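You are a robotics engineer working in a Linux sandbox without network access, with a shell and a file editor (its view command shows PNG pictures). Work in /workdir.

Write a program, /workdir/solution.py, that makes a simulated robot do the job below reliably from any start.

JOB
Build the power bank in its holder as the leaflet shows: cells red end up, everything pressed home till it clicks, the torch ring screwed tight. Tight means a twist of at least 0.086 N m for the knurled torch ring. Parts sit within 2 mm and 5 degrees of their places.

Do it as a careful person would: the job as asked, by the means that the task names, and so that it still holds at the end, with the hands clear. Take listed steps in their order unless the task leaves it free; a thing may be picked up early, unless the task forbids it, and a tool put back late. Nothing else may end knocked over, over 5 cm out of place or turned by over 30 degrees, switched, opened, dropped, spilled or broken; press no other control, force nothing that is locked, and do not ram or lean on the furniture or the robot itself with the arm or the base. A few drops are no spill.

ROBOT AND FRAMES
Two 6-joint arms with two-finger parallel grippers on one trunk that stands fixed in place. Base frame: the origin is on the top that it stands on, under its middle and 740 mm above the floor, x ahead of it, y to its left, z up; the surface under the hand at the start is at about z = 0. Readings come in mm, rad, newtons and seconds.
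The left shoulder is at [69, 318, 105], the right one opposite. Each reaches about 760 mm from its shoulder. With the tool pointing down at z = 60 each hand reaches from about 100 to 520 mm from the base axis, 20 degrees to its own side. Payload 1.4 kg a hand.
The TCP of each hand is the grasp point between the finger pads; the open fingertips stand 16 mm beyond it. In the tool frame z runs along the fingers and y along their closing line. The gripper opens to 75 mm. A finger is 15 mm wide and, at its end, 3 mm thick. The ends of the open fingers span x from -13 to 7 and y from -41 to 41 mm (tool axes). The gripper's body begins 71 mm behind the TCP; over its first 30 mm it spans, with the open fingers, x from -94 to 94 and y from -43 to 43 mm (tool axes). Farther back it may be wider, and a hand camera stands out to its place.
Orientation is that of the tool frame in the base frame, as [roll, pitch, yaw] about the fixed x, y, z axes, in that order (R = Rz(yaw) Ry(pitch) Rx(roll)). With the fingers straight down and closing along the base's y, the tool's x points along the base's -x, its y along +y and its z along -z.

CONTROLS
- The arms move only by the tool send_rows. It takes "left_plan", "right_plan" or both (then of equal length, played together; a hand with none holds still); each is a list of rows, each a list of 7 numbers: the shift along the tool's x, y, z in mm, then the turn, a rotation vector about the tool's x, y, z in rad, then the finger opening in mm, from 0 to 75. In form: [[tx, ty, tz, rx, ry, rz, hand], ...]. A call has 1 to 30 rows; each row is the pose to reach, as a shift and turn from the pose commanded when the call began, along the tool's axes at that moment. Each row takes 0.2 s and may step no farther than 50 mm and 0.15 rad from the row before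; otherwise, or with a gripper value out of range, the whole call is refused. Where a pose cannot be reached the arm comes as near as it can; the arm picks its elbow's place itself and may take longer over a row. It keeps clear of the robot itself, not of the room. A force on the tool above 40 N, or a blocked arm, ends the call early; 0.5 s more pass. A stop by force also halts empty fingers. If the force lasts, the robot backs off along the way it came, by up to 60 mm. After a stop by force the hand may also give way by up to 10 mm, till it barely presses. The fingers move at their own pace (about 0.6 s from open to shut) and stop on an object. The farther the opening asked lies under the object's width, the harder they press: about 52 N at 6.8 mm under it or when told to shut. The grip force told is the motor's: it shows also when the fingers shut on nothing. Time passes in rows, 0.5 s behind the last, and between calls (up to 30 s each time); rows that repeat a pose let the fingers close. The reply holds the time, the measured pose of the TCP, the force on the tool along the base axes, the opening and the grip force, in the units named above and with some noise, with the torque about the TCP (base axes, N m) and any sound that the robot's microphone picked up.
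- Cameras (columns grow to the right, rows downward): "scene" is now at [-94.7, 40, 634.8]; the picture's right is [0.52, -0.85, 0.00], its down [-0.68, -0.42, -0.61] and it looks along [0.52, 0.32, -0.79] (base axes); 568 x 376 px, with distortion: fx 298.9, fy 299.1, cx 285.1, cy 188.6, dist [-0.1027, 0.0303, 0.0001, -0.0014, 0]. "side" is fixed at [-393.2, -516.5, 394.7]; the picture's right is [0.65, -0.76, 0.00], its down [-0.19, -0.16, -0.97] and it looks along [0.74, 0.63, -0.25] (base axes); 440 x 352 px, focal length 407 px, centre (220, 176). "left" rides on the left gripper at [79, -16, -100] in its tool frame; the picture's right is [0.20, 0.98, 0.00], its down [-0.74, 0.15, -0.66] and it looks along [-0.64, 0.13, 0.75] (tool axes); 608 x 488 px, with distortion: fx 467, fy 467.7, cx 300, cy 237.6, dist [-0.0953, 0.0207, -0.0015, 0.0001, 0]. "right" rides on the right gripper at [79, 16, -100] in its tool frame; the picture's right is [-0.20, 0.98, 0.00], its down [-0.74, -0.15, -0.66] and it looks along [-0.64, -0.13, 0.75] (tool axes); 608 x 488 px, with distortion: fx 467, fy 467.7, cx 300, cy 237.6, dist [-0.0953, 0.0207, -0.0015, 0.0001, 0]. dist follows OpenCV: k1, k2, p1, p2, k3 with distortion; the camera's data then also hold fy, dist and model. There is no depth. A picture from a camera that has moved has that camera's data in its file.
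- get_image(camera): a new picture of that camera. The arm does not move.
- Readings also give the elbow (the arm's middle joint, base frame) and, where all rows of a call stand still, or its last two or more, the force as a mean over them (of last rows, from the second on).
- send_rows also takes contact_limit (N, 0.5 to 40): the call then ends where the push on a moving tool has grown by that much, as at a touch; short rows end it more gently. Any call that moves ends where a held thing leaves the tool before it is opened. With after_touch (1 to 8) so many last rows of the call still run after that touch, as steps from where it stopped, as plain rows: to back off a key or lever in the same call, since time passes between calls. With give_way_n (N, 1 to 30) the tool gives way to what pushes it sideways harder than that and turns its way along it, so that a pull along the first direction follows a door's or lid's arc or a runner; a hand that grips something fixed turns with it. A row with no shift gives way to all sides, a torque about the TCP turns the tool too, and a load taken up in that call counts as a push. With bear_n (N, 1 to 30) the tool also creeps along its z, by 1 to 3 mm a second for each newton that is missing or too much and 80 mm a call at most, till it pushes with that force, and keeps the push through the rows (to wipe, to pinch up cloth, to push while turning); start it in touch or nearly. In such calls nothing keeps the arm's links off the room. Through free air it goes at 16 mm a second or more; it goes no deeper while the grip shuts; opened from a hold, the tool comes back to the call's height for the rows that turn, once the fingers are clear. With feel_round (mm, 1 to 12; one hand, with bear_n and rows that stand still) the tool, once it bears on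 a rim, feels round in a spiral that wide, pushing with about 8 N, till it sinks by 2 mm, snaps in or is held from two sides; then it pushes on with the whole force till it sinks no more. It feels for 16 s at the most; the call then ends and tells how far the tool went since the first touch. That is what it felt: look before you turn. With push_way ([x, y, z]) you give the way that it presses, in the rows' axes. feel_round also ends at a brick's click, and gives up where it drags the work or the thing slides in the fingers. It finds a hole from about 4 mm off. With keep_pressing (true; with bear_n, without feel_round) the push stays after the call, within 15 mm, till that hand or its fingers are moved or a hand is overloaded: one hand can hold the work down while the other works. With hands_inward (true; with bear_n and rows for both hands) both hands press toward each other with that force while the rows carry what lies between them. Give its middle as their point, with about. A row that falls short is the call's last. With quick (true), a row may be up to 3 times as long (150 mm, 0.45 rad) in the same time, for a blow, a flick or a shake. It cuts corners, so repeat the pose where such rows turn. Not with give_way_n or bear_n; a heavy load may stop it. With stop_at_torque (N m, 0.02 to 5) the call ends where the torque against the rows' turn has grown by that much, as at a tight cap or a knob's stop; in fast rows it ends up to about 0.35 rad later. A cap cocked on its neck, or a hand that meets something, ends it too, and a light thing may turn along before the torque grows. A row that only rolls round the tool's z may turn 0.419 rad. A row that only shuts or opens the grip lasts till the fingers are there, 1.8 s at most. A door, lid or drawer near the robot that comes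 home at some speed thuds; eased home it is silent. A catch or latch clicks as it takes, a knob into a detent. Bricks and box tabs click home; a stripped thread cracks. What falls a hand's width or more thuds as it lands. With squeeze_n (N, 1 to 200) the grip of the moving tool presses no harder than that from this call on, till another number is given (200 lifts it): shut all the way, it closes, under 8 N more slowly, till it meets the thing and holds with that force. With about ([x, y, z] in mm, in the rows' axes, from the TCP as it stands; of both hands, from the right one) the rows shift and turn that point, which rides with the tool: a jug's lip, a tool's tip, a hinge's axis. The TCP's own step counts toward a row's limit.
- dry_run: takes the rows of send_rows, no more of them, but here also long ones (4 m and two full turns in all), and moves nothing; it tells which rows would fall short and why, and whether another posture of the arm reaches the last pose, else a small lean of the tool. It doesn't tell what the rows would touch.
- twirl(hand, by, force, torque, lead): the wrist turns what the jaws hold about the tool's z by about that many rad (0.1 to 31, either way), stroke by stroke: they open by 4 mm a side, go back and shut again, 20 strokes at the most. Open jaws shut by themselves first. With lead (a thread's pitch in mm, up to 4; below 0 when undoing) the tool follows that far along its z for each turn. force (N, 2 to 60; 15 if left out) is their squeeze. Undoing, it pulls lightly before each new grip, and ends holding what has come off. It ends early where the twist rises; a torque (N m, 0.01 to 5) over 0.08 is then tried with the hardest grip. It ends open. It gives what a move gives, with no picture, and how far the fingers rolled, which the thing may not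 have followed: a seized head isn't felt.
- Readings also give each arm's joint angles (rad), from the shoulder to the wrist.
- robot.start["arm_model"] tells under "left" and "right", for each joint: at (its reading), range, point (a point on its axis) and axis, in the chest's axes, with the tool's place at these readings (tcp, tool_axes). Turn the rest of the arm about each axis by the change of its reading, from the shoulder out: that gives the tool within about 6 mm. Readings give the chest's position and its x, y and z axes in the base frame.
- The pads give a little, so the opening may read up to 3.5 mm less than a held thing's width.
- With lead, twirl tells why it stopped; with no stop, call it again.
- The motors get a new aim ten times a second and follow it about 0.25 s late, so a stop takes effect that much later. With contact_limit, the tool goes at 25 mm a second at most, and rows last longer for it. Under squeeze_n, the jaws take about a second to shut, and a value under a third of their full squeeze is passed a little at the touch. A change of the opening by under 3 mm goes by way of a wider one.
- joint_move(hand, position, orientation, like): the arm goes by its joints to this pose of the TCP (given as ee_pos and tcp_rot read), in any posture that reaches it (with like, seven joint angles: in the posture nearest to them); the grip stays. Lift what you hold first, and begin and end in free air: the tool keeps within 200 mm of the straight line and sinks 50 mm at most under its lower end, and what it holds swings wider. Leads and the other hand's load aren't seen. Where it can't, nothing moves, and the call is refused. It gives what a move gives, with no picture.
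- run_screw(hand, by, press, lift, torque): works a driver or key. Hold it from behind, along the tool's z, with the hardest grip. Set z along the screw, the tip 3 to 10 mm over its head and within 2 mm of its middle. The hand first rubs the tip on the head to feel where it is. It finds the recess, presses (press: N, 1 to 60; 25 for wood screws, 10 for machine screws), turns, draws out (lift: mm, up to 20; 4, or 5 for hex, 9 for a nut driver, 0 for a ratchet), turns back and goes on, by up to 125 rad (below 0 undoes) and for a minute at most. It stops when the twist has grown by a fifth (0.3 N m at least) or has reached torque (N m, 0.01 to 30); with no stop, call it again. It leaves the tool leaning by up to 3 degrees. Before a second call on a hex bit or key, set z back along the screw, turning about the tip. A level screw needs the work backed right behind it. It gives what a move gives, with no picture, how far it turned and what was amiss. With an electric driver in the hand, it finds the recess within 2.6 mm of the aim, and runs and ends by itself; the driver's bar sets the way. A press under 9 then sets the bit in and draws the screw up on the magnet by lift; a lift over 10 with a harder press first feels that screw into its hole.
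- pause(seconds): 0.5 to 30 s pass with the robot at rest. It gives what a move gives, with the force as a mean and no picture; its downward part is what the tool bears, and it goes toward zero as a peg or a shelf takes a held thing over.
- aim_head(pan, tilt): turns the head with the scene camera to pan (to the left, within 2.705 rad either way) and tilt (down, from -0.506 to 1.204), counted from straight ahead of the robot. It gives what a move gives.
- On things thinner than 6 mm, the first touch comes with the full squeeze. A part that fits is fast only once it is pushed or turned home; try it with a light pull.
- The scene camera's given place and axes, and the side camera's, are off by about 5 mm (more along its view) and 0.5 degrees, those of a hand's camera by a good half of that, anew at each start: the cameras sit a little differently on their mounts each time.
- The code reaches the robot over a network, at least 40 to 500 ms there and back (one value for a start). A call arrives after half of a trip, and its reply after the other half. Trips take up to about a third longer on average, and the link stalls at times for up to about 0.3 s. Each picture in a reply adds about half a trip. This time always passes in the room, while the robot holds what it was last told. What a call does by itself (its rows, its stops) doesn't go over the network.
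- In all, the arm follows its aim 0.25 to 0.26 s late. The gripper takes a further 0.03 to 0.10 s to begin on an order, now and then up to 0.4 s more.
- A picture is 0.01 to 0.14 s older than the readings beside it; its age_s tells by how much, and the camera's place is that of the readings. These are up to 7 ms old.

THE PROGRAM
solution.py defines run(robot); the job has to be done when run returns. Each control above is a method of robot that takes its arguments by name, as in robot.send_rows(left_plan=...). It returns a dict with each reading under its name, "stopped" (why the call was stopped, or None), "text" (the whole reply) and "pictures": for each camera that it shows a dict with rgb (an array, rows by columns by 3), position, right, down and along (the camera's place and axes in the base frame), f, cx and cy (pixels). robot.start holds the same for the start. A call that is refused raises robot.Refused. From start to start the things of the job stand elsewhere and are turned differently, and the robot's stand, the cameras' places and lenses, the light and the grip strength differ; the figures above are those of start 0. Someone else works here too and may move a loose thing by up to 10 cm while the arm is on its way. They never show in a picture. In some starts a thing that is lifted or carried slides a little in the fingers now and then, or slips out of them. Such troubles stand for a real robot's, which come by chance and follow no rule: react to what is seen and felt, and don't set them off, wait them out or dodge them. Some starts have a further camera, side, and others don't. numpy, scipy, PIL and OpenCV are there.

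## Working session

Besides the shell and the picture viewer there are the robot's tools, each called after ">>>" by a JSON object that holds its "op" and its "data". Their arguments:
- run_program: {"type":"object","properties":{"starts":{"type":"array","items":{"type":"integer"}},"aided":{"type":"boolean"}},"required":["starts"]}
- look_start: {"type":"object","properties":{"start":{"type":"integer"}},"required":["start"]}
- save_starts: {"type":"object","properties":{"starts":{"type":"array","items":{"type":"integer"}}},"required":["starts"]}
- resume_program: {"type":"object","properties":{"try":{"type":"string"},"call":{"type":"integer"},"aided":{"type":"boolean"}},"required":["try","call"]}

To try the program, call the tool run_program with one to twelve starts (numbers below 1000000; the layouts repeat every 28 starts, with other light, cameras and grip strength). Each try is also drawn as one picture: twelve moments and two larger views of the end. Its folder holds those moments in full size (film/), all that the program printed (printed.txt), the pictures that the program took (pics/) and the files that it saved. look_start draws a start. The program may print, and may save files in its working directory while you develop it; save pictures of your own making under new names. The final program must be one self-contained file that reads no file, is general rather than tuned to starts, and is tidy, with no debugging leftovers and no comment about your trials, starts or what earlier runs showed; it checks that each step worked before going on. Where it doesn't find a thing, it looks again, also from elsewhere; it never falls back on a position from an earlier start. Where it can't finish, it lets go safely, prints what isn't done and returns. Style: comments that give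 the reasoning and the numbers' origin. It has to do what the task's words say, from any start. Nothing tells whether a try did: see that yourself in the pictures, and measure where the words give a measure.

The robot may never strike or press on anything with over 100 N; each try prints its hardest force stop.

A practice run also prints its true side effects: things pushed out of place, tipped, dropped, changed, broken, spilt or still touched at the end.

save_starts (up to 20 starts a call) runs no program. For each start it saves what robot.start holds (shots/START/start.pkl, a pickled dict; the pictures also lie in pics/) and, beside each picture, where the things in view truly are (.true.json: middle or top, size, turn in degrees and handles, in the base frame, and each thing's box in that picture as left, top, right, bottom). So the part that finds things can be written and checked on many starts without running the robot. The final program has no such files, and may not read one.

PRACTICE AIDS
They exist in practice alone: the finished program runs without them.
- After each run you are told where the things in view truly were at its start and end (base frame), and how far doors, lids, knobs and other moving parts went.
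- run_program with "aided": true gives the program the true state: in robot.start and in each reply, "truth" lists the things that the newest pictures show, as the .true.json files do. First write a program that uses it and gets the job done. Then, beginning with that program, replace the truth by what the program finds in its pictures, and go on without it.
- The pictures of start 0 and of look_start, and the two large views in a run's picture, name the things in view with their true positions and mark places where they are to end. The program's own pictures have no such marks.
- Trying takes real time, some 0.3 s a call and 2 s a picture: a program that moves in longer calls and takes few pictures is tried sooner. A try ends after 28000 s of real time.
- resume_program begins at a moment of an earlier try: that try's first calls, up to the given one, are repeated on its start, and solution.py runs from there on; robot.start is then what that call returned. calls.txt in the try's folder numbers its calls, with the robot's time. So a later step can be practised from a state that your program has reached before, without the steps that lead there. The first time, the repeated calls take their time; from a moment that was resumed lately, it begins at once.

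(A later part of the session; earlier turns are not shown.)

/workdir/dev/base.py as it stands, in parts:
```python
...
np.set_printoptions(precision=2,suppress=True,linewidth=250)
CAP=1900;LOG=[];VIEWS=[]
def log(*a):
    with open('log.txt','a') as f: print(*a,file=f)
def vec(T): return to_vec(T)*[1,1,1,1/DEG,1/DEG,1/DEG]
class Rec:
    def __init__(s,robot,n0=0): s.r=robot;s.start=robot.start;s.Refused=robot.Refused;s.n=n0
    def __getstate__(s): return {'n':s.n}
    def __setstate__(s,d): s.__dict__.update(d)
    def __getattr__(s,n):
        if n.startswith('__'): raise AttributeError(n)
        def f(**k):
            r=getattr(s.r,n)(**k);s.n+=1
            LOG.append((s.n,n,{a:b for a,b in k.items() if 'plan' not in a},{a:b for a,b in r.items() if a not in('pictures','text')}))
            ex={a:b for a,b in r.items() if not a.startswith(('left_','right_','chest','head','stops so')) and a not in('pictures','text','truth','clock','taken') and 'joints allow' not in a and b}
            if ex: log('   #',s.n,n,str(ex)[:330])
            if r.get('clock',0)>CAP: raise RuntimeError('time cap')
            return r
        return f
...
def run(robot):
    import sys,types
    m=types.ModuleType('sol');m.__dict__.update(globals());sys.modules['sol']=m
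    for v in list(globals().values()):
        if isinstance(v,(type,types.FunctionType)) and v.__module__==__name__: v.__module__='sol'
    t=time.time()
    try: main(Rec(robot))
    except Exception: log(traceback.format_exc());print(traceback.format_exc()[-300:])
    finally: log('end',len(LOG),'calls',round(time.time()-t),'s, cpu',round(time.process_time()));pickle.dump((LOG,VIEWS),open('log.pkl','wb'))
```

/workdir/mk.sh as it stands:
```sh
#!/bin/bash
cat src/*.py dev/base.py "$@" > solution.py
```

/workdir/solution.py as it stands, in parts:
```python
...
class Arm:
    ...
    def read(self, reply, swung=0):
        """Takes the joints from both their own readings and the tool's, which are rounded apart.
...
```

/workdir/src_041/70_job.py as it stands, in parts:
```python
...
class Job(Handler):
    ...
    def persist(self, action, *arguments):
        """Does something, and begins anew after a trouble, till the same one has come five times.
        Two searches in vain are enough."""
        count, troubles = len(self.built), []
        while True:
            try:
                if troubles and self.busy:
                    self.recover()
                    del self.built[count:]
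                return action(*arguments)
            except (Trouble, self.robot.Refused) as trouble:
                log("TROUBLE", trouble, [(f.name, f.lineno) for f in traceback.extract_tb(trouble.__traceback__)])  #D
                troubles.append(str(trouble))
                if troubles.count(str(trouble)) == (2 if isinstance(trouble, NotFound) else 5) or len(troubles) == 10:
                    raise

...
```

```bash
cd /workdir; cp -r src src_043; cat src/20_cam.py src/40_arm.py
```

```text
# ----------------------------------------------------------------------------
# Pictures, and fitting a thing's edges to them.
# ----------------------------------------------------------------------------
EDGE_NOISE = 0.6  # px; three times an edge point's scatter, as neighbouring points err alike


class Picture:
    """A picture with its lens. pose is the camera's pose in the base frame, as well as it is known."""

    def __init__(self, data):
        self.rgb = np.ascontiguousarray(data["rgb"])
        self.height, self.width = self.rgb.shape[:2]
        self.focal = np.array([data["f"], data.get("fy", data["f"])], float)
        self.centre = np.array([data["cx"], data["cy"]], float)
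        self.dist = np.array(data.get("dist", np.zeros(5)), float)
        self.pose = shift(*data["position"])
        axes = np.column_stack([data["right"], data["down"], data["along"]])
        self.pose[:3, :3] = Rotation.from_matrix(axes).as_matrix()
        self.smooth = cv2.GaussianBlur(self.rgb.astype(np.float32), (0, 0), 0.7)
        self.clear = np.ones((self.height, self.width), bool)  # False where the robot hides the room

    def project(self, P):
        """Pixels of points given in the camera's frame."""
        z = np.maximum(P[..., 2], 1.0)
        x, y = np.clip(P[..., 0] / z, -3, 3), np.clip(P[..., 1] / z, -3, 3)
        k1, k2, p1, p2, k3 = self.dist
        r2 = x * x + y * y
        g = 1 + r2 * (k1 + r2 * (k2 + r2 * k3))
        u = x * g + 2 * p1 * x * y + p2 * (r2 + 2 * x * x)
        v = y * g + p1 * (r2 + 2 * y * y) + 2 * p2 * x * y
        return np.stack([u, v], -1) * self.focal + self.centre

    def pixels(self, points):
        """Pixels of points given in the base frame."""
        return self.project(apply(inv(self.pose), points))

    def rays(self, uv):
        K = np.array([[self.focal[0], 0, self.centre[0]], [0, self.focal[1], self.centre[1]], [0, 0, 1]])
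        xy = cv2.undistortPoints(np.array(uv, float).reshape(-1, 1, 2), K, self.dist)[:, 0]
        return np.c_[xy, np.ones(len(xy))]

    def on_plane(self, uv, z):
        """Where the pixels' rays meet the level plane at height z."""
        d = self.rays(uv) @ self.pose[:3, :3].T
        return self.pose[:3, 3] + d * ((z - self.pose[2, 3]) / np.minimum(d[:, 2:], -1e-3))

    def sees(self, uv, margin=2):
        u, v = np.rint(uv[..., 0]).astype(int), np.rint(uv[..., 1]).astype(int)
        inside = (u >= margin) & (u < self.width - margin) & (v >= margin) & (v < self.height - margin)
        return inside & self.clear[np.clip(v, 0, self.height - 1), np.clip(u, 0, self.width - 1)]


def sample(image, uv):
    """The image's values at a two-dimensional array of pixels."""
    uv = uv.astype(np.float32)
    return cv2.remap(image, uv[..., 0], uv[..., 1], cv2.INTER_LINEAR, borderMode=cv2.BORDER_REPLICATE)


# An edge is an array with a row for each point on it: the point (3), the edge's way (3), a way that leads
# from its inner side to its outer (3), and weights (3) that sum the logarithms of red, green and blue
# to a value that falls by 1 or more from the inner side to the outer. Zero weights take any contrast.
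def line(a, b, out, colour, count):
    a, b = np.array(a, float), np.array(b, float)
    points = a + (np.arange(count)[:, None] + 0.5) / count * (b - a)
    return np.c_[points, np.tile(np.r_[(b - a) / np.linalg.norm(b - a), out, colour], (count, 1))]


def circle(x, y, z, radius, colour, count, middle=0.0, span=2 * np.pi):
    a = middle + span * ((np.arange(count) + 0.5) / count - 0.5)
    c, s, o = np.cos(a), np.sin(a), np.zeros(count)
    return np.c_[x + radius * c, y + radius * s, z + o, -s, c, o, c, s, o, np.tile(colour, (count, 1))]


def sides(length, width, corner):
    """A rectangle's four sides without the rounded corners: ends, outward way and a count of points."""
    for out, half, across, count in (((1, 0), length / 2, width / 2, 12), ((-1, 0), length / 2, width / 2, 12),
                                     ((0, 1), width / 2, length / 2, 24), ((0, -1), width / 2, length / 2, 24)):
        out = np.array(out, float)
        along = np.array([-out[1], out[0]]) * (across - corner)
        yield out * half - along, out * half + along, out, count


def box_outline(eye, length, width, low, high, corner, colour):
    """The outline of a box as the eye sees it: the foot of the near sides and the top of the far ones."""
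    edges = []
    for a, b, out, count in sides(length, width, corner):
        z = low if (eye[:2] - a) @ out > 0 else high
        if z is not None:
            edges.append(line((*a, z), (*b, z), (*out, 0), colour, count))
    return edges


def hidden(eye, points, low, high):
    """Which points the box from corner low to corner high hides from the eye."""
    d = points - eye
    d = np.where(abs(d) < 1e-9, 1e-9, d)
    a, b = (np.array(low) - eye) / d, (np.array(high) - eye) / d
    enter, leave = np.minimum(a, b).max(-1), np.maximum(a, b).min(-1)
    return (enter < leave) & (enter < 1) & (leave > 0)


def moved(T, shape, eye):
    """The edges of a shape that has the pose T."""
    edges, R = shape(apply(inv(T), eye)), T[:3, :3]
    return np.c_[apply(T, edges[:, :3]), edges[:, 3:6] @ R.T, edges[:, 6:9] @ R.T, edges[:, 9:]]


def find_edges(picture, edges, T, reach):
    """Looks across each edge point, reach pixels either way. T takes the points to the camera's frame.

    Gives the points that were found, the picture's normal at each, the place along it where the
    edge lies, and the number of points in sight."""
    P = apply(T, edges[:, :3])
    uv = picture.project(P)
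    way = picture.project(P + 0.2 * edges[:, 3:6] @ T[:3, :3].T) - uv
    out = picture.project(P + 0.2 * edges[:, 6:9] @ T[:3, :3].T) - uv
    normal = np.c_[-way[:, 1], way[:, 0]] / (np.linalg.norm(way, axis=1, keepdims=True) + 1e-9)
    normal *= np.where((normal * out).sum(1) < 0, -1, 1)[:, None]
    seen = picture.sees(uv, 4) & (P[:, 2] > 30)
    edges, uv, normal = edges[seen], uv[seen], normal[seen]
    if not len(edges):
        return edges[:, :3], normal, np.zeros(0), 0
    steps = np.arange(-np.ceil(reach) - 2, np.ceil(reach) + 2.1, 0.5)
    across = uv[:, None] + steps[:, None] * normal[:, None]
    rgb = sample(picture.smooth, across)
    # The place of an edge comes from the plain values, as the lens blurs those evenly; its kind from the logarithms.
    slope = np.linalg.norm(rgb[:, 2:] - rgb[:, :-2], axis=2)
    before, here, after = slope[:, 2:-4], slope[:, 3:-3], slope[:, 4:-2]
    log = np.log(rgb + 12)
    fall = log[:, :-8] - log[:, 8:]
    score = np.where(edges[:, 9:].any(1)[:, None], (fall * edges[:, None, 9:]).sum(2), 3 * np.linalg.norm(fall, axis=2))
    at = steps[4:-4] + 0.25 * (after - before) / np.maximum(2 * here - before - after, 1e-3)
    good = (here >= before) & (here > after) & (here > 2) & (score > 0.3) & picture.sees(across[:, 4:-4])
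    merit = np.where(good, np.minimum(score, 1.2) * here ** 0.25 * (1 - 0.5 * (steps[4:-4] / (reach + 1)) ** 2), 0)
    best = merit.argmax(1)
    found = good.any(1)
    place = (uv * normal).sum(1) + at[np.arange(len(at)), best]
    return edges[found, :3], normal[found], place[found], len(edges)


class Fit:
    """A thing's pose in the camera's frame, as its edges in one picture give it.

    shape(eye) lists the edges; prior is the inverse covariance of the guess, in the thing's axes.
    info is the same for what the picture alone tells, share the part of the edge points in sight that fit."""

    def __init__(self, picture, shape, guess, prior, reaches=(8, 5, 3, 2), start=None):
        T = guess if start is None else start
        self.share, self.count, self.info, self.pull = 0.0, 0, np.zeros((6, 6)), np.zeros(6)
        for reach in reaches:
            points, normal, place, in_sight = find_edges(picture, shape(inv(T)[:3, 3]), T, reach)
            if len(points) < 6:
                self.share, self.count = 0.0, 0
                break
            for width in (reach, 0.7 * reach, 0.5 * reach, 0.5 * reach):
                P = apply(T, points)
                uv = picture.project(P)
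                miss = place - (uv * normal).sum(1)
                # What a millimetre along each of the thing's axes does to the point, across its edge.
                slope = np.stack([((picture.project(P + 0.01 * T[:3, k]) - uv) * normal).sum(1) * 100
                                  for k in range(3)], 1)
                J = np.c_[slope, np.cross(points, slope)]
                weight = np.clip(1 - (miss / (width + 0.3)) ** 2, 0, 1) ** 2 / EDGE_NOISE ** 2
                self.info, self.pull = (J.T * weight) @ J, J.T @ (weight * miss)
                step = np.linalg.solve(self.info + prior, self.pull + prior @ to_vec(inv(T) @ guess))
                self.pull = self.pull - self.info @ step
                T = T @ from_vec(step)
            fits = abs(miss) < 0.9
            self.count, self.share = int(fits.sum()), fits.sum() / in_sight
            self.points, self.normal, self.place = points[fits], normal[fits], place[fits]
        self.pose = T


def best_fit(picture, shape, guess, prior, reaches, offsets=((0, 0, 0),)):
    """The best of the fits that begin with each of these reaches, at each of these offsets from the guess."""
    return max((Fit(picture, shape, guess, prior, [reach] + [less for less in (20, 14, 8, 5, 3, 2) if less < reach], guess @ shift(*offset))
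                for offset in offsets for reach in reaches), key=lambda fit: fit.count)


def around(step, count=1):
    """Level offsets on a square grid, the nearest first."""
    return sorted(itertools.product(np.arange(-count, count + 1) * step, repeat=2), key=np.linalg.norm)


def spread(*sigmas):
    """The inverse covariance for these standard deviations: three in mm, three in degrees."""
    return np.diag(1 / (np.array(sigmas) * [1, 1, 1, DEG, DEG, DEG]) ** 2)



# ----------------------------------------------------------------------------
# The hand's camera, and how far the arm's readings are off.
# ----------------------------------------------------------------------------
# A finger's corners in the tool's frame, y counted from its pad, as measured in the hand's own pictures:
# from the root along the inner far edge to the tip, and back along the outer near edge.
FINGER = np.array([[-47.36, 2.01, -31.2], [-7.8, -0.45, 13.29], [4.5, 0.25, 16.6], [6.01, 2.61, 16.11],
                   [5.96, 7.53, -11.52], [6.13, 20.48, -42.95]])
HEEL = np.array([-10, 0, 16])  # the corner of its flat end on which it stands when it leans back, found by touching the table
FINGER_ROOT = np.array([[6, 23, -60], [-75, 2, -62], [-75, 23, -62]])
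OPEN = 75.0


def nominal_mount(hand):
    s = 1 if hand == "left" else -1
    along, right = np.array([-0.6428, 0.1335 * s, 0.7543]), np.array([0.2033 * s, 0.979, 0])
    X = shift(78.6, -16.3 * s, -100)
    X[:3, :3] = Rotation.from_matrix(np.c_[right, np.cross(along, right), along]).as_matrix()
    return X


def finger_edges(opening):
    edges = []
    for side in ((1, 1, 1), (1, -1, 1)):
        corners = (FINGER + (0, opening / 2, 0)) * side
        outs = np.array([(0, -1, 0), (0, -1, 0), (1, 0, 1), (0, 1, 0), (0, 1, 0)]) * side
        for a, b, out, count in zip(corners, corners[1:], outs, (24, 8, 2, 12, 16)):
            edges.append(line(0.9 * a + 0.1 * b, 0.1 * a + 0.9 * b, out, -2 * BRIGHT, count))
    return np.vstack(edges)


def blot(picture, points, grow):
    """Marks what a convex body (its corners, in the camera's frame) hides in the picture."""
    mask = np.zeros(picture.clear.shape, np.uint8)
    hull = cv2.convexHull(np.rint(np.clip(picture.project(points), -3000, 3000)).astype(np.int32))
    cv2.fillConvexPoly(mask, hull, 1)
    cv2.polylines(mask, [hull], True, 1, 2 * grow)
    picture.clear &= mask == 0


def twists(T):
    """How small shifts and turns along the axes of the frame T move the frame that T is given in."""
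    R, p = T[:3, :3], T[:3, 3]
    J = np.zeros((6, 6))
    J[:3, :3] = J[3:, 3:] = R
    J[:3, 3:] = np.array([[0, -p[2], p[1]], [p[2], 0, -p[0]], [-p[1], p[0], 0]]) @ R
    return J


def jacobian(hand, q):
    """The tool's pose, and how it shifts and turns along its own axes with each joint."""
    *frames, tool = joint_frames(hand, q)
    frames = inv(tool) @ frames
    axes = frames[range(6), :3, JOINT_AXIS]
    return tool, np.vstack([np.cross(frames[:, :3, 3], axes).T, axes.T])


class ArmModel:
    """Where the tool and its camera truly are at given joint readings."""

    # What each error is expected to be, in sixes: the base's pose, the joints' zeros, their scales,
    # the tool's pose on the wrist and the camera's pose on its mount. The 2 to 6 degrees by which the task says
    # the hand is off lie mostly in the wrist's pitch.
    SIGMA = np.r_[30, 30, 30, np.array([0.7, 0.9, 0.2, 1, 1, 1, 4.5, 1.5, 2]) * DEG, 0.004, 0.008, 0.005, 0.007, 0.012, 0.002,
                  1.5, 1.5, 1.0, 0.3 * DEG, 0.3 * DEG, 1.5 * DEG, 1.6, 1.6, 3.0, [0.3 * DEG] * 3]
    PLAY = np.array([0.1, 0.07, 0.07, 0.1, 0.1, 0.07]) * DEG  # the gears' play, which the motors do not read

    def __init__(self, hand):
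        self.hand, self.nominal = hand, nominal_mount(hand)
        self.set(np.zeros(len(self.SIGMA)))

    def set(self, errors):
        self.errors = errors
        foot = shift(*ARM_BASE[self.hand])
        self.base = foot @ from_vec(errors[:6]) @ inv(foot)
        self.zero, self.scale = errors[6:12], 1 + errors[12:18]
        self.wrist = from_vec(errors[18:24])
        self.mount = self.nominal @ from_vec(errors[24:])

    def links(self, q):
        """The angles at which the links truly stand. The errors act through the joints: each is off by as much as
        gives the tool's error to first order, which is much when the arm is stretched."""
        tool, J = jacobian(self.hand, q)
        return q + np.linalg.solve(J, to_vec(inv(tool) @ self.base @ tool_at(self.hand, q * self.scale + self.zero) @ self.wrist))

    def tool(self, q):
        return tool_at(self.hand, self.links(q))

    def rough_joints(self, T):
        q = joints_for(self.hand, inv(self.base) @ T @ inv(self.wrist))
        return None if q is None else (q - self.zero) / self.scale

    def joints(self, T):
        """The readings at which the tool has the pose T, which must be in reach."""
        aim, q = T, self.rough_joints(T)
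        for _ in range(3):
            aim = T @ inv(self.tool(q)) @ aim
            better = self.rough_joints(aim)
            if better is None:
                break
            q = better
        return q

    def rooms(self, T):
        """How far (rad) each joint is from its end at this tool pose, as read and in truth; below 0 out of reach.
        Once the elbow reads 1.4 times straighter than it is, stretching it gains nothing."""
        read, true = both = self.rough_joints(T), joints_for(self.hand, T)
        if read is None or true is None:
            return -np.ones(6)
        rooms = np.minimum(both - JOINT_LOW, JOINT_HIGH - both).min(0)
        rooms[2] = min(rooms[2], 3 * (read[2] - STRETCHED) - 2.2 * (true[2] - STRETCHED))
        return rooms

    def slopes(self, q, frame):
        """How the camera moves with each error, as shifts and turns in a given frame."""
        F = [inv(frame) @ self.base @ T for T in joint_frames(self.hand, q * self.scale + self.zero)]
        joints = np.column_stack([twists(T)[:, 3 + axis] for T, axis in zip(F, JOINT_AXIS)])
        return np.hstack([twists(inv(frame) @ shift(*ARM_BASE[self.hand])), joints, joints * q,
                          twists(F[6] @ self.wrist), twists(F[6] @ self.wrist @ self.mount)])

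    def miss_ahead(self):
        """How far the tool is from where it is read when it works straight ahead, and how that changes with each error."""
        T = shift(*ARM_BASE[self.hand]) @ shift(320, 0, -25)
        q = joints_for(self.hand, T @ DOWN)
        return (self.tool(q) - T)[:3, 3], self.slopes(q, T)[:3] * (np.arange(len(self.SIGMA)) < 24)

    def scatter(self, slopes):
        """The covariance of what the model cannot know of one pose."""
        J = slopes[:, 6:12] * self.PLAY
        return J @ J.T + np.linalg.inv(spread(0.15, 0.15, 0.15, 0.04, 0.04, 0.03))


class Calibration:
    """Finds the holder's pose and both arms' errors together, from all pictures of the holder and the fingers."""

    HOLDER_SIGMA = np.array([5.0, 5.0, 2 * DEG])  # how well the scene camera gives its x, y and yaw

    def __init__(self, models, holder):
        self.models, self.holder, self.first = models, holder, holder
        self.holder_views, self.finger_views = [], []
        self.sigma = np.r_[self.HOLDER_SIGMA, ArmModel.SIGMA, ArmModel.SIGMA]
        self.covariance = np.diag(self.sigma ** 2)

    def columns(self, model):
        count = len(model.SIGMA)
        return np.r_[:3, 3 + count * self.models.index(model) + np.arange(count)]

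    def expect(self, model, q):
        """The holder's pose in the camera's frame, how the unknowns move it, and its scatter."""
        slopes = model.slopes(q, self.holder)
        return inv(model.tool(q) @ model.mount) @ self.holder, np.c_[np.eye(6)[:, [0, 1, 5]], -slopes], model.scatter(slopes)

    def prior(self, model, q):
        pose, J, scatter = self.expect(model, q)
        k = self.columns(model)
        return pose, np.linalg.inv(scatter + J @ self.covariance[np.ix_(k, k)] @ J.T)

    def solve(self, rounds=2):
        for _ in range(rounds):
            moved = to_vec(inv(self.first) @ self.holder)[[0, 1, 5]]
            A = np.diag(self.sigma ** -2.0)
            b = -A @ np.concatenate([moved] + [model.errors for model in self.models])
            for model in self.models:  # however large the errors are, they leave the tool within some 2 mm there
                k, (miss, J) = self.columns(model)[3:], model.miss_ahead()
                A[np.ix_(k, k)] += J.T @ J / 2 ** 2
                b[k] -= J.T @ miss / 2 ** 2
            terms = [(self.columns(model), fit, *self.expect(model, q)) for model, q, fit in self.holder_views]
            terms += [(self.columns(model)[-6:], fit, inv(model.mount), -twists(model.mount),
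                       np.linalg.inv(spread(0.1, 0.1, 0.1, 0.3, 0.3, 0.3))) for model, fit in self.finger_views]
            for k, fit, pose, J, scatter in terms:
                miss = to_vec(inv(pose) @ fit.pose)
                soften = np.linalg.inv(np.eye(6) + fit.info @ scatter)
                info = soften @ fit.info
                trust = 1 / (1 + miss @ info @ miss / 40) if len(self.holder_views) > 6 else 1
                A[np.ix_(k, k)] += trust * J.T @ info @ J
                b[k] += trust * J.T @ (info @ miss + soften @ fit.pull)
            self.covariance = np.linalg.inv(A)
            step = self.covariance @ b
            self.holder = self.holder @ flat(step[0], step[1], 0, step[2])
            for model in self.models:
                model.set(model.errors + step[self.columns(model)[3:]])
```

```bash
cd /workdir; cat src/50_find.py; for n in 14 18 19 20 21 2; do echo runs/043_start$n/things.pkl; done | tee -a lay.txt | xargs -P2 -n3 python t16.py 2>&1 | grep -v "^ *#" | sed -E 's/ [a-z]{3}:[0-5][lr](\/p-?[0-9]+)?//g' | cut -c1-600
```

```text
# ----------------------------------------------------------------------------
# Finding things in a picture.
# ----------------------------------------------------------------------------
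def peaks(score, least, apart):
    """Rows and columns of the local maxima above least, the highest first."""
    top = (score > least) & (score == cv2.dilate(score, np.ones((apart, apart), np.uint8)))
    return sorted(zip(*np.nonzero(top)), key=lambda at: -score[at])


def find_holders(picture):
    """Poses at which the scene picture may show the holder, the likeliest first: a white frame
    that is brighter on all four sides than both the black foot in it and the mat round it."""
    step = 3.0  # mm, about a pixel
    y, x = np.meshgrid(np.arange(-750, 750, step), np.arange(100, 600, step))
    uv = picture.pixels(np.stack([x, y, np.full(x.shape, HOLDER_TOP)], -1))
    blue = np.log(sample(picture.smooth, uv)[..., 2] + 12)
    v, u = np.meshgrid(*[np.arange(-36, 37) * step] * 2)
    yaws, scores = np.arange(0, 180, 6) * DEG, []
    for yaw in yaws:
        a, b = u * np.cos(yaw) + v * np.sin(yaw), v * np.cos(yaw) - u * np.sin(yaw)

        def mean(where):
            return cv2.filter2D(blue, -1, where.astype(np.float32) / where.sum())

        foot = np.maximum(*[mean((abs(a - s * 27) < 26) & (abs(b) < 20)) for s in (-1, 1)])
        frame = np.array([mean((abs(a - s * 68) < 5) & (abs(b) < 24)) for s in (-1, 1)]
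                         + [mean((abs(b - s * 35) < 4) & (abs(a) < 60)) for s in (-1, 1)])
        mat = np.array([mean((abs(a - s * 90) < 7) & (abs(b) < 30)) for s in (-1, 1)]
                       + [mean((abs(b - s * 56) < 7) & (abs(a) < 60)) for s in (-1, 1)])
        scores.append(np.minimum(0.7 * (frame.min(0) - foot), np.median(frame - mat, 0)) * picture.sees(uv))
    scores = np.array(scores, np.float32)
    found = []
    for at in peaks(scores.max(0), 0.2, 21)[:4]:
        guess = inv(picture.pose) @ flat(x[at], y[at], 0, yaws[scores.argmax(0)[at]])
        fit = Fit(picture, holder_edges, guess, spread(4, 4, 0.1, 0.1, 0.1, 4), (3, 2))
        T = picture.pose @ fit.pose
        found.append((scores.max(0)[at] * fit.share, flat(T[0, 3], T[1, 3], 0, yaw_of(T))))
        log("holder?", vec(found[-1][1]), round(scores.max(0)[at], 2), round(fit.share, 2))  #D
    return [T for _, T in sorted(found, key=lambda pair: -pair[0])]


class TopView:
    """A picture laid out on a level grid, in which the edges of a thing are sought at every place and turn."""

    def __init__(self, picture, step):
        self.picture, self.step, self.levels, self.maps = picture, step, {}, {}
        u, v = np.meshgrid(np.linspace(0, picture.width, 5), np.linspace(0, 0.83 * picture.height, 5))
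        shown = np.vstack([picture.on_plane(np.c_[u.ravel(), v.ravel()], z)[:, :2] for z in (0, 65)])
        shown = np.clip(shown, picture.pose[:2, 3] - 420, picture.pose[:2, 3] + 420)
        low, high = shown.min(0) - 20, shown.max(0) + 20
        self.y, self.x = np.meshgrid(np.arange(low[1], high[1], step), np.arange(low[0], high[0], step))

    def level(self, z):
        """The slopes along x and y of the colours' logarithms on the plane at height z, over two steps of the grid."""
        if z not in self.levels:
            uv = self.picture.pixels(np.stack([self.x, self.y, np.full(self.x.shape, z)], -1))
            log = np.log(sample(self.picture.smooth, uv) + 12)
            shown = cv2.erode(self.picture.sees(uv).astype(np.float32), None)[..., None]
            self.levels[z] = [cv2.Sobel(log, -1, 1 - k, k, scale=0.25) * shown for k in (1, 0)]
        return self.levels[z]

    def edge_map(self, z, colour, sector, border):
        """How well (0 to 100) an edge of this colour shows within a step of each place, facing one of 16 ways."""
        key = (round(z / 3) * 3, tuple(colour), border)
        if key not in self.maps:
            gx, gy = (slope @ np.float32(colour if colour.any() else 4 * BRIGHT) for slope in self.level(key[0]))
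            strength, way = cv2.cartToPolar(-gx, -gy)
            strength = np.uint8(np.clip(250 * strength - 30, 0, 100))
            way = np.uint8(np.rint(way * 32 / np.pi))
            period = 64 if colour.any() else 32
            self.maps[key] = [np.pad(cv2.dilate(strength * ((way + np.uint8(67 - 4 * k)) % period <= 6), None), border).astype(np.uint16)
                              for k in range(16)]
        return self.maps[key][sector % 16]

    def search(self, kind, most):
        """The level poses at which the most of a kind's edges show."""
        border, (rows, columns) = int(np.linalg.norm(kind.size[:2]) / 2 / self.step) + 2, self.x.shape
        yaws = [0.0] if kind.round else np.arange(0, kind.period * DEG, 4 * self.step / kind.size[0])
        scores = np.zeros((len(yaws), rows, columns), np.uint16)
        for score, yaw in zip(scores, yaws):
            places = np.rint(apply(turn(2, yaw), kind.template[:, :3]) / self.step).astype(int) + border
            sectors = np.rint((np.arctan2(kind.template[:, 7], kind.template[:, 6]) + yaw) * 8 / np.pi).astype(int)
            for edge, (i, j, _), sector in zip(kind.template, places, sectors):
                score += self.edge_map(edge[2] + kind.rests[0], edge[9:], sector, border)[i:i + rows, j:j + columns]
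        best = cv2.GaussianBlur(scores.max(0).astype(np.float32), (0, 0), 0.7) / (100 * len(kind.template))
        return [flat(self.x[at], self.y[at], kind.rests[0], yaws[scores[:, at[0], at[1]].argmax()])
                for at in peaks(best, 0.15, int(kind.size[1] / self.step))[:most]]


class Thing:
    """A thing on the table. merit says how surely it is one, weight how well its pose is known."""

    def __init__(self, kind, pose, merit=1.0, weight=0.0):
        self.kind, self.pose, self.merit, self.weight = kind, pose, merit, weight
        self.tries = 0  # how often it was gone for in vain
        self.missed = []  # the tool's poses at which the fingers did not get it
        self.askew = kind is LYING_CELL  # a cell that may not stand upright, so that one picture cannot tell its pose

    @property
    def box(self):
        return self.pose, self.kind.size

    @property
    def top(self):
        return self.pose @ shift(z=self.kind.size[2])


def leeway(leaning):
    """How far a thing's pose may be from a guess at it, if it may lean on something and if not."""
    return spread(8, 8, 6, 6, 6, 4) if leaning else spread(5, 5, 2, 1, 1, 3)


def sightings(picture, kinds, lost=(), expected=None):
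    """The things of these kinds in a hand's picture. One that was lost may have landed on something, so it is also
    sought tilted; one that is expected is also sought just where it was. Other things that look alike fit by up to 0.6 of their edges."""
    views, eye = {False: TopView(picture, 2.0), True: TopView(picture, 1.0)}, picture.pose[:3, 3]
    for kind in kinds:
        prior, reaches = leeway(kind is BOARD or kind in lost), (5, 3, 2) if kind.round else (10, 6, 3, 2)
        stands = [(z, np.eye(4)) for z in kind.rests]
        if kind in lost:
            stands += [(12, np.eye(4))] + [(7, turn(axis, way * DEG)) for axis, most in ((0, 15), (1, 8)) for way in (-most, most)]
        fits = [max((Fit(picture, kind.edges, inv(picture.pose) @ shift(*(T[:3, 3] - eye) * (z - T[2, 3]) / (T[2, 3] - eye[2])) @ T @ lean, prior, reaches)
                     for z, lean in stands), key=lambda fit: fit.count) for T in views[kind.round].search(kind, kind.count + 3)]
        again = [best_fit(picture, kind.edges, inv(picture.pose) @ expected.pose, prior, (4, 8), around(4))] if expected and expected.kind is kind else []
        for fit in fits + again:
            whole, ease = fit.count / len(kind.edges(inv(fit.pose)[:3, 3])), 0.1 * (fit in again)
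            if fit.share > 0.62 - ease and whole > 0.45 - ease:
                yield Thing(kind, picture.pose @ fit.pose, (2 * fit.share + whole) / 3, whole ** 2 / np.linalg.norm(fit.pose[:3, 3]))


# A cell as one picture shows it, however it lies: the eye, the ray to the middle of the red band,
# the way across that ray in which the red end points, and whether the picture holds all of it.
Streak = collections.namedtuple("Streak", "eye ray way whole")


def streaks(picture):
    """The patches of green with red at one end that are as wide as a cell, and longer than that."""
    log, eye = np.log(picture.smooth + 12), picture.pose[:3, 3]
    green = (log[..., 1] - log[..., ::2].max(2) > 0.2) & picture.clear
    red = (log @ RED > 0.4) & (log[..., 1] - log[..., 2] < 0.4) & picture.clear  # and not orange
    both = cv2.morphologyEx(np.uint8(green | red), cv2.MORPH_CLOSE, np.ones((7, 7)))  # closing bridges the glint
    for outline in cv2.findContours(both, cv2.RETR_EXTERNAL, cv2.CHAIN_APPROX_SIMPLE)[0]:
        if cv2.contourArea(outline) < 200:
            continue
        patch = cv2.fillConvexPoly(np.zeros_like(both), cv2.convexHull(outline), 1) > 0
        if not 0.015 < red[patch].mean() < 0.3 or green[patch].mean() < 0.3:
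            continue
        rays = picture.rays(np.argwhere(patch)[:, ::-1]) @ picture.pose[:3, :3].T
        rays /= np.linalg.norm(rays, axis=1, keepdims=True)
        ray, middle = rays[red[patch]].mean(0), rays.mean(0)
        way, across = np.linalg.svd(rays - middle, full_matrices=False)[2][:2]
        ray -= across * ((ray - middle) @ across)
        if 13 < np.ptp(rays @ across) * (eye[2] - 25) / abs(middle[2]) < 26 and np.ptp(rays @ way) > 1.6 * np.ptp(rays @ across):
            rim = np.argwhere(cv2.dilate(np.uint8(patch), np.ones((5, 5))))[:, ::-1]
            yield Streak(eye, ray / np.linalg.norm(ray), way * np.sign((ray - middle) @ way), picture.sees(rim, 1).all())


def cell_pose(views):
    """A cell's pose from its streaks in several pictures. Each puts its axis in a plane through the eye.
    As far as they leave it open, it lies flat on the table."""
    axis = np.linalg.svd([np.cross(view.ray, view.way) for view in views] + [(0, 0, 0.04)])[2][2]
    axis *= np.sign(sum(view.way for view in views) @ axis)
    A, b = np.diag([0, 0, 1e-3]), np.array([0, 0, 9e-3])
    for view in views:
        # The band's near side lies on average 7 mm off the axis, so its ray meets the axis farther on.
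        slant, across = view.ray @ axis, np.eye(3) - np.outer(view.ray, view.ray)
        A, b = A + across, b + across @ (view.eye - axis * (58.4 + 7 * slant / np.sqrt(max(1 - slant ** 2, 0.05))))
    return flat(*np.linalg.solve(A, b), np.arctan2(axis[1], axis[0])) @ turn(1, np.arccos(axis[2]))
043_start20/things [313. -69.] 11 red:6l/p20 boa:12l/p20 cov:10r/p10
043_start21/things [319. 434.] 9
/043_start2/things [315. 331.] 14 ora:11l/p0 SLE(590,50;177) spots 20 6l/p38
043_start14/things [315. 332.] 13 CEL(465,-51;-0) spots 5 4l/p30 ORA(618,31;95) spots 20 NONE rake False ['sleeve']
043_start18/things [316. -67.] 17 ora:6l/p20 red:6l/p20 boa:8l/p20 SLE(611,-384;172) spots 20 4r/p30
043_start19/things [314. 330.] 13 SLE(625,42;84) spots 20 12l/p0
```

```bash
cd /workdir; cat > e.py <<'E'
from ed import *
s=open('src/70_job.py').read()
s=s.replace('''            except (Trouble, self.robot.Refused) as trouble:
                log("TROUBLE"''','''            except Exception as trouble:  # also a refused call, or a picture that leaves a fit nothing to work on
                log("TROUBLE"''').replace("except (Trouble, self.robot.Refused) as trouble:","except Exception as trouble:").replace('log("TROUBLE", trouble,','log("TROUBLE", trouble if isinstance(trouble, Trouble) else "BUG " + repr(trouble),')
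open('src/70_job.py','w').write(s)
s=open('dev/base.py').read()
s=s.replace("raise RuntimeError('time cap')","raise Cap('time cap')").replace("class Rec:","class Cap(BaseException): pass\nclass Rec:").replace("except Exception: log(","except (Exception,Cap): log(").replace("CAP=1900","CAP=2300")
open('dev/base.py','w').write(s)
E
python e.py; ./mk.sh dev/full.py; python -c "import ast;ast.parse(open('solution.py').read())"; cat ov.sh
```

```text
#!/bin/bash
for r in "$@"; do echo "--- $r"; grep -E "===|TROUBLE|MISSED|make way|rake|surveyed|^end|examined|inspect False|thud|pop|crack|DROP|borne|Error" $r/log.txt | sed -E "s/=== //; s/ call / #/; s/\('persist', [0-9]+\), //; s/['()]//g; s/ contact plate| cell spacer//; s/\.[0-9]+ #/ #/" | tr -s ' '| sed -E "s, \[(put_in|cycle|fetch|drop|recover|screw).*, ,; s,the arm was stopped: stopped in ,,; s,; the commanded.*,," | cut -c1-110 | uniq -c | sed -E 's/^ +1 //; s/^ +([0-9]+) /\1x/' | tr '\n' '|'; echo; done
```

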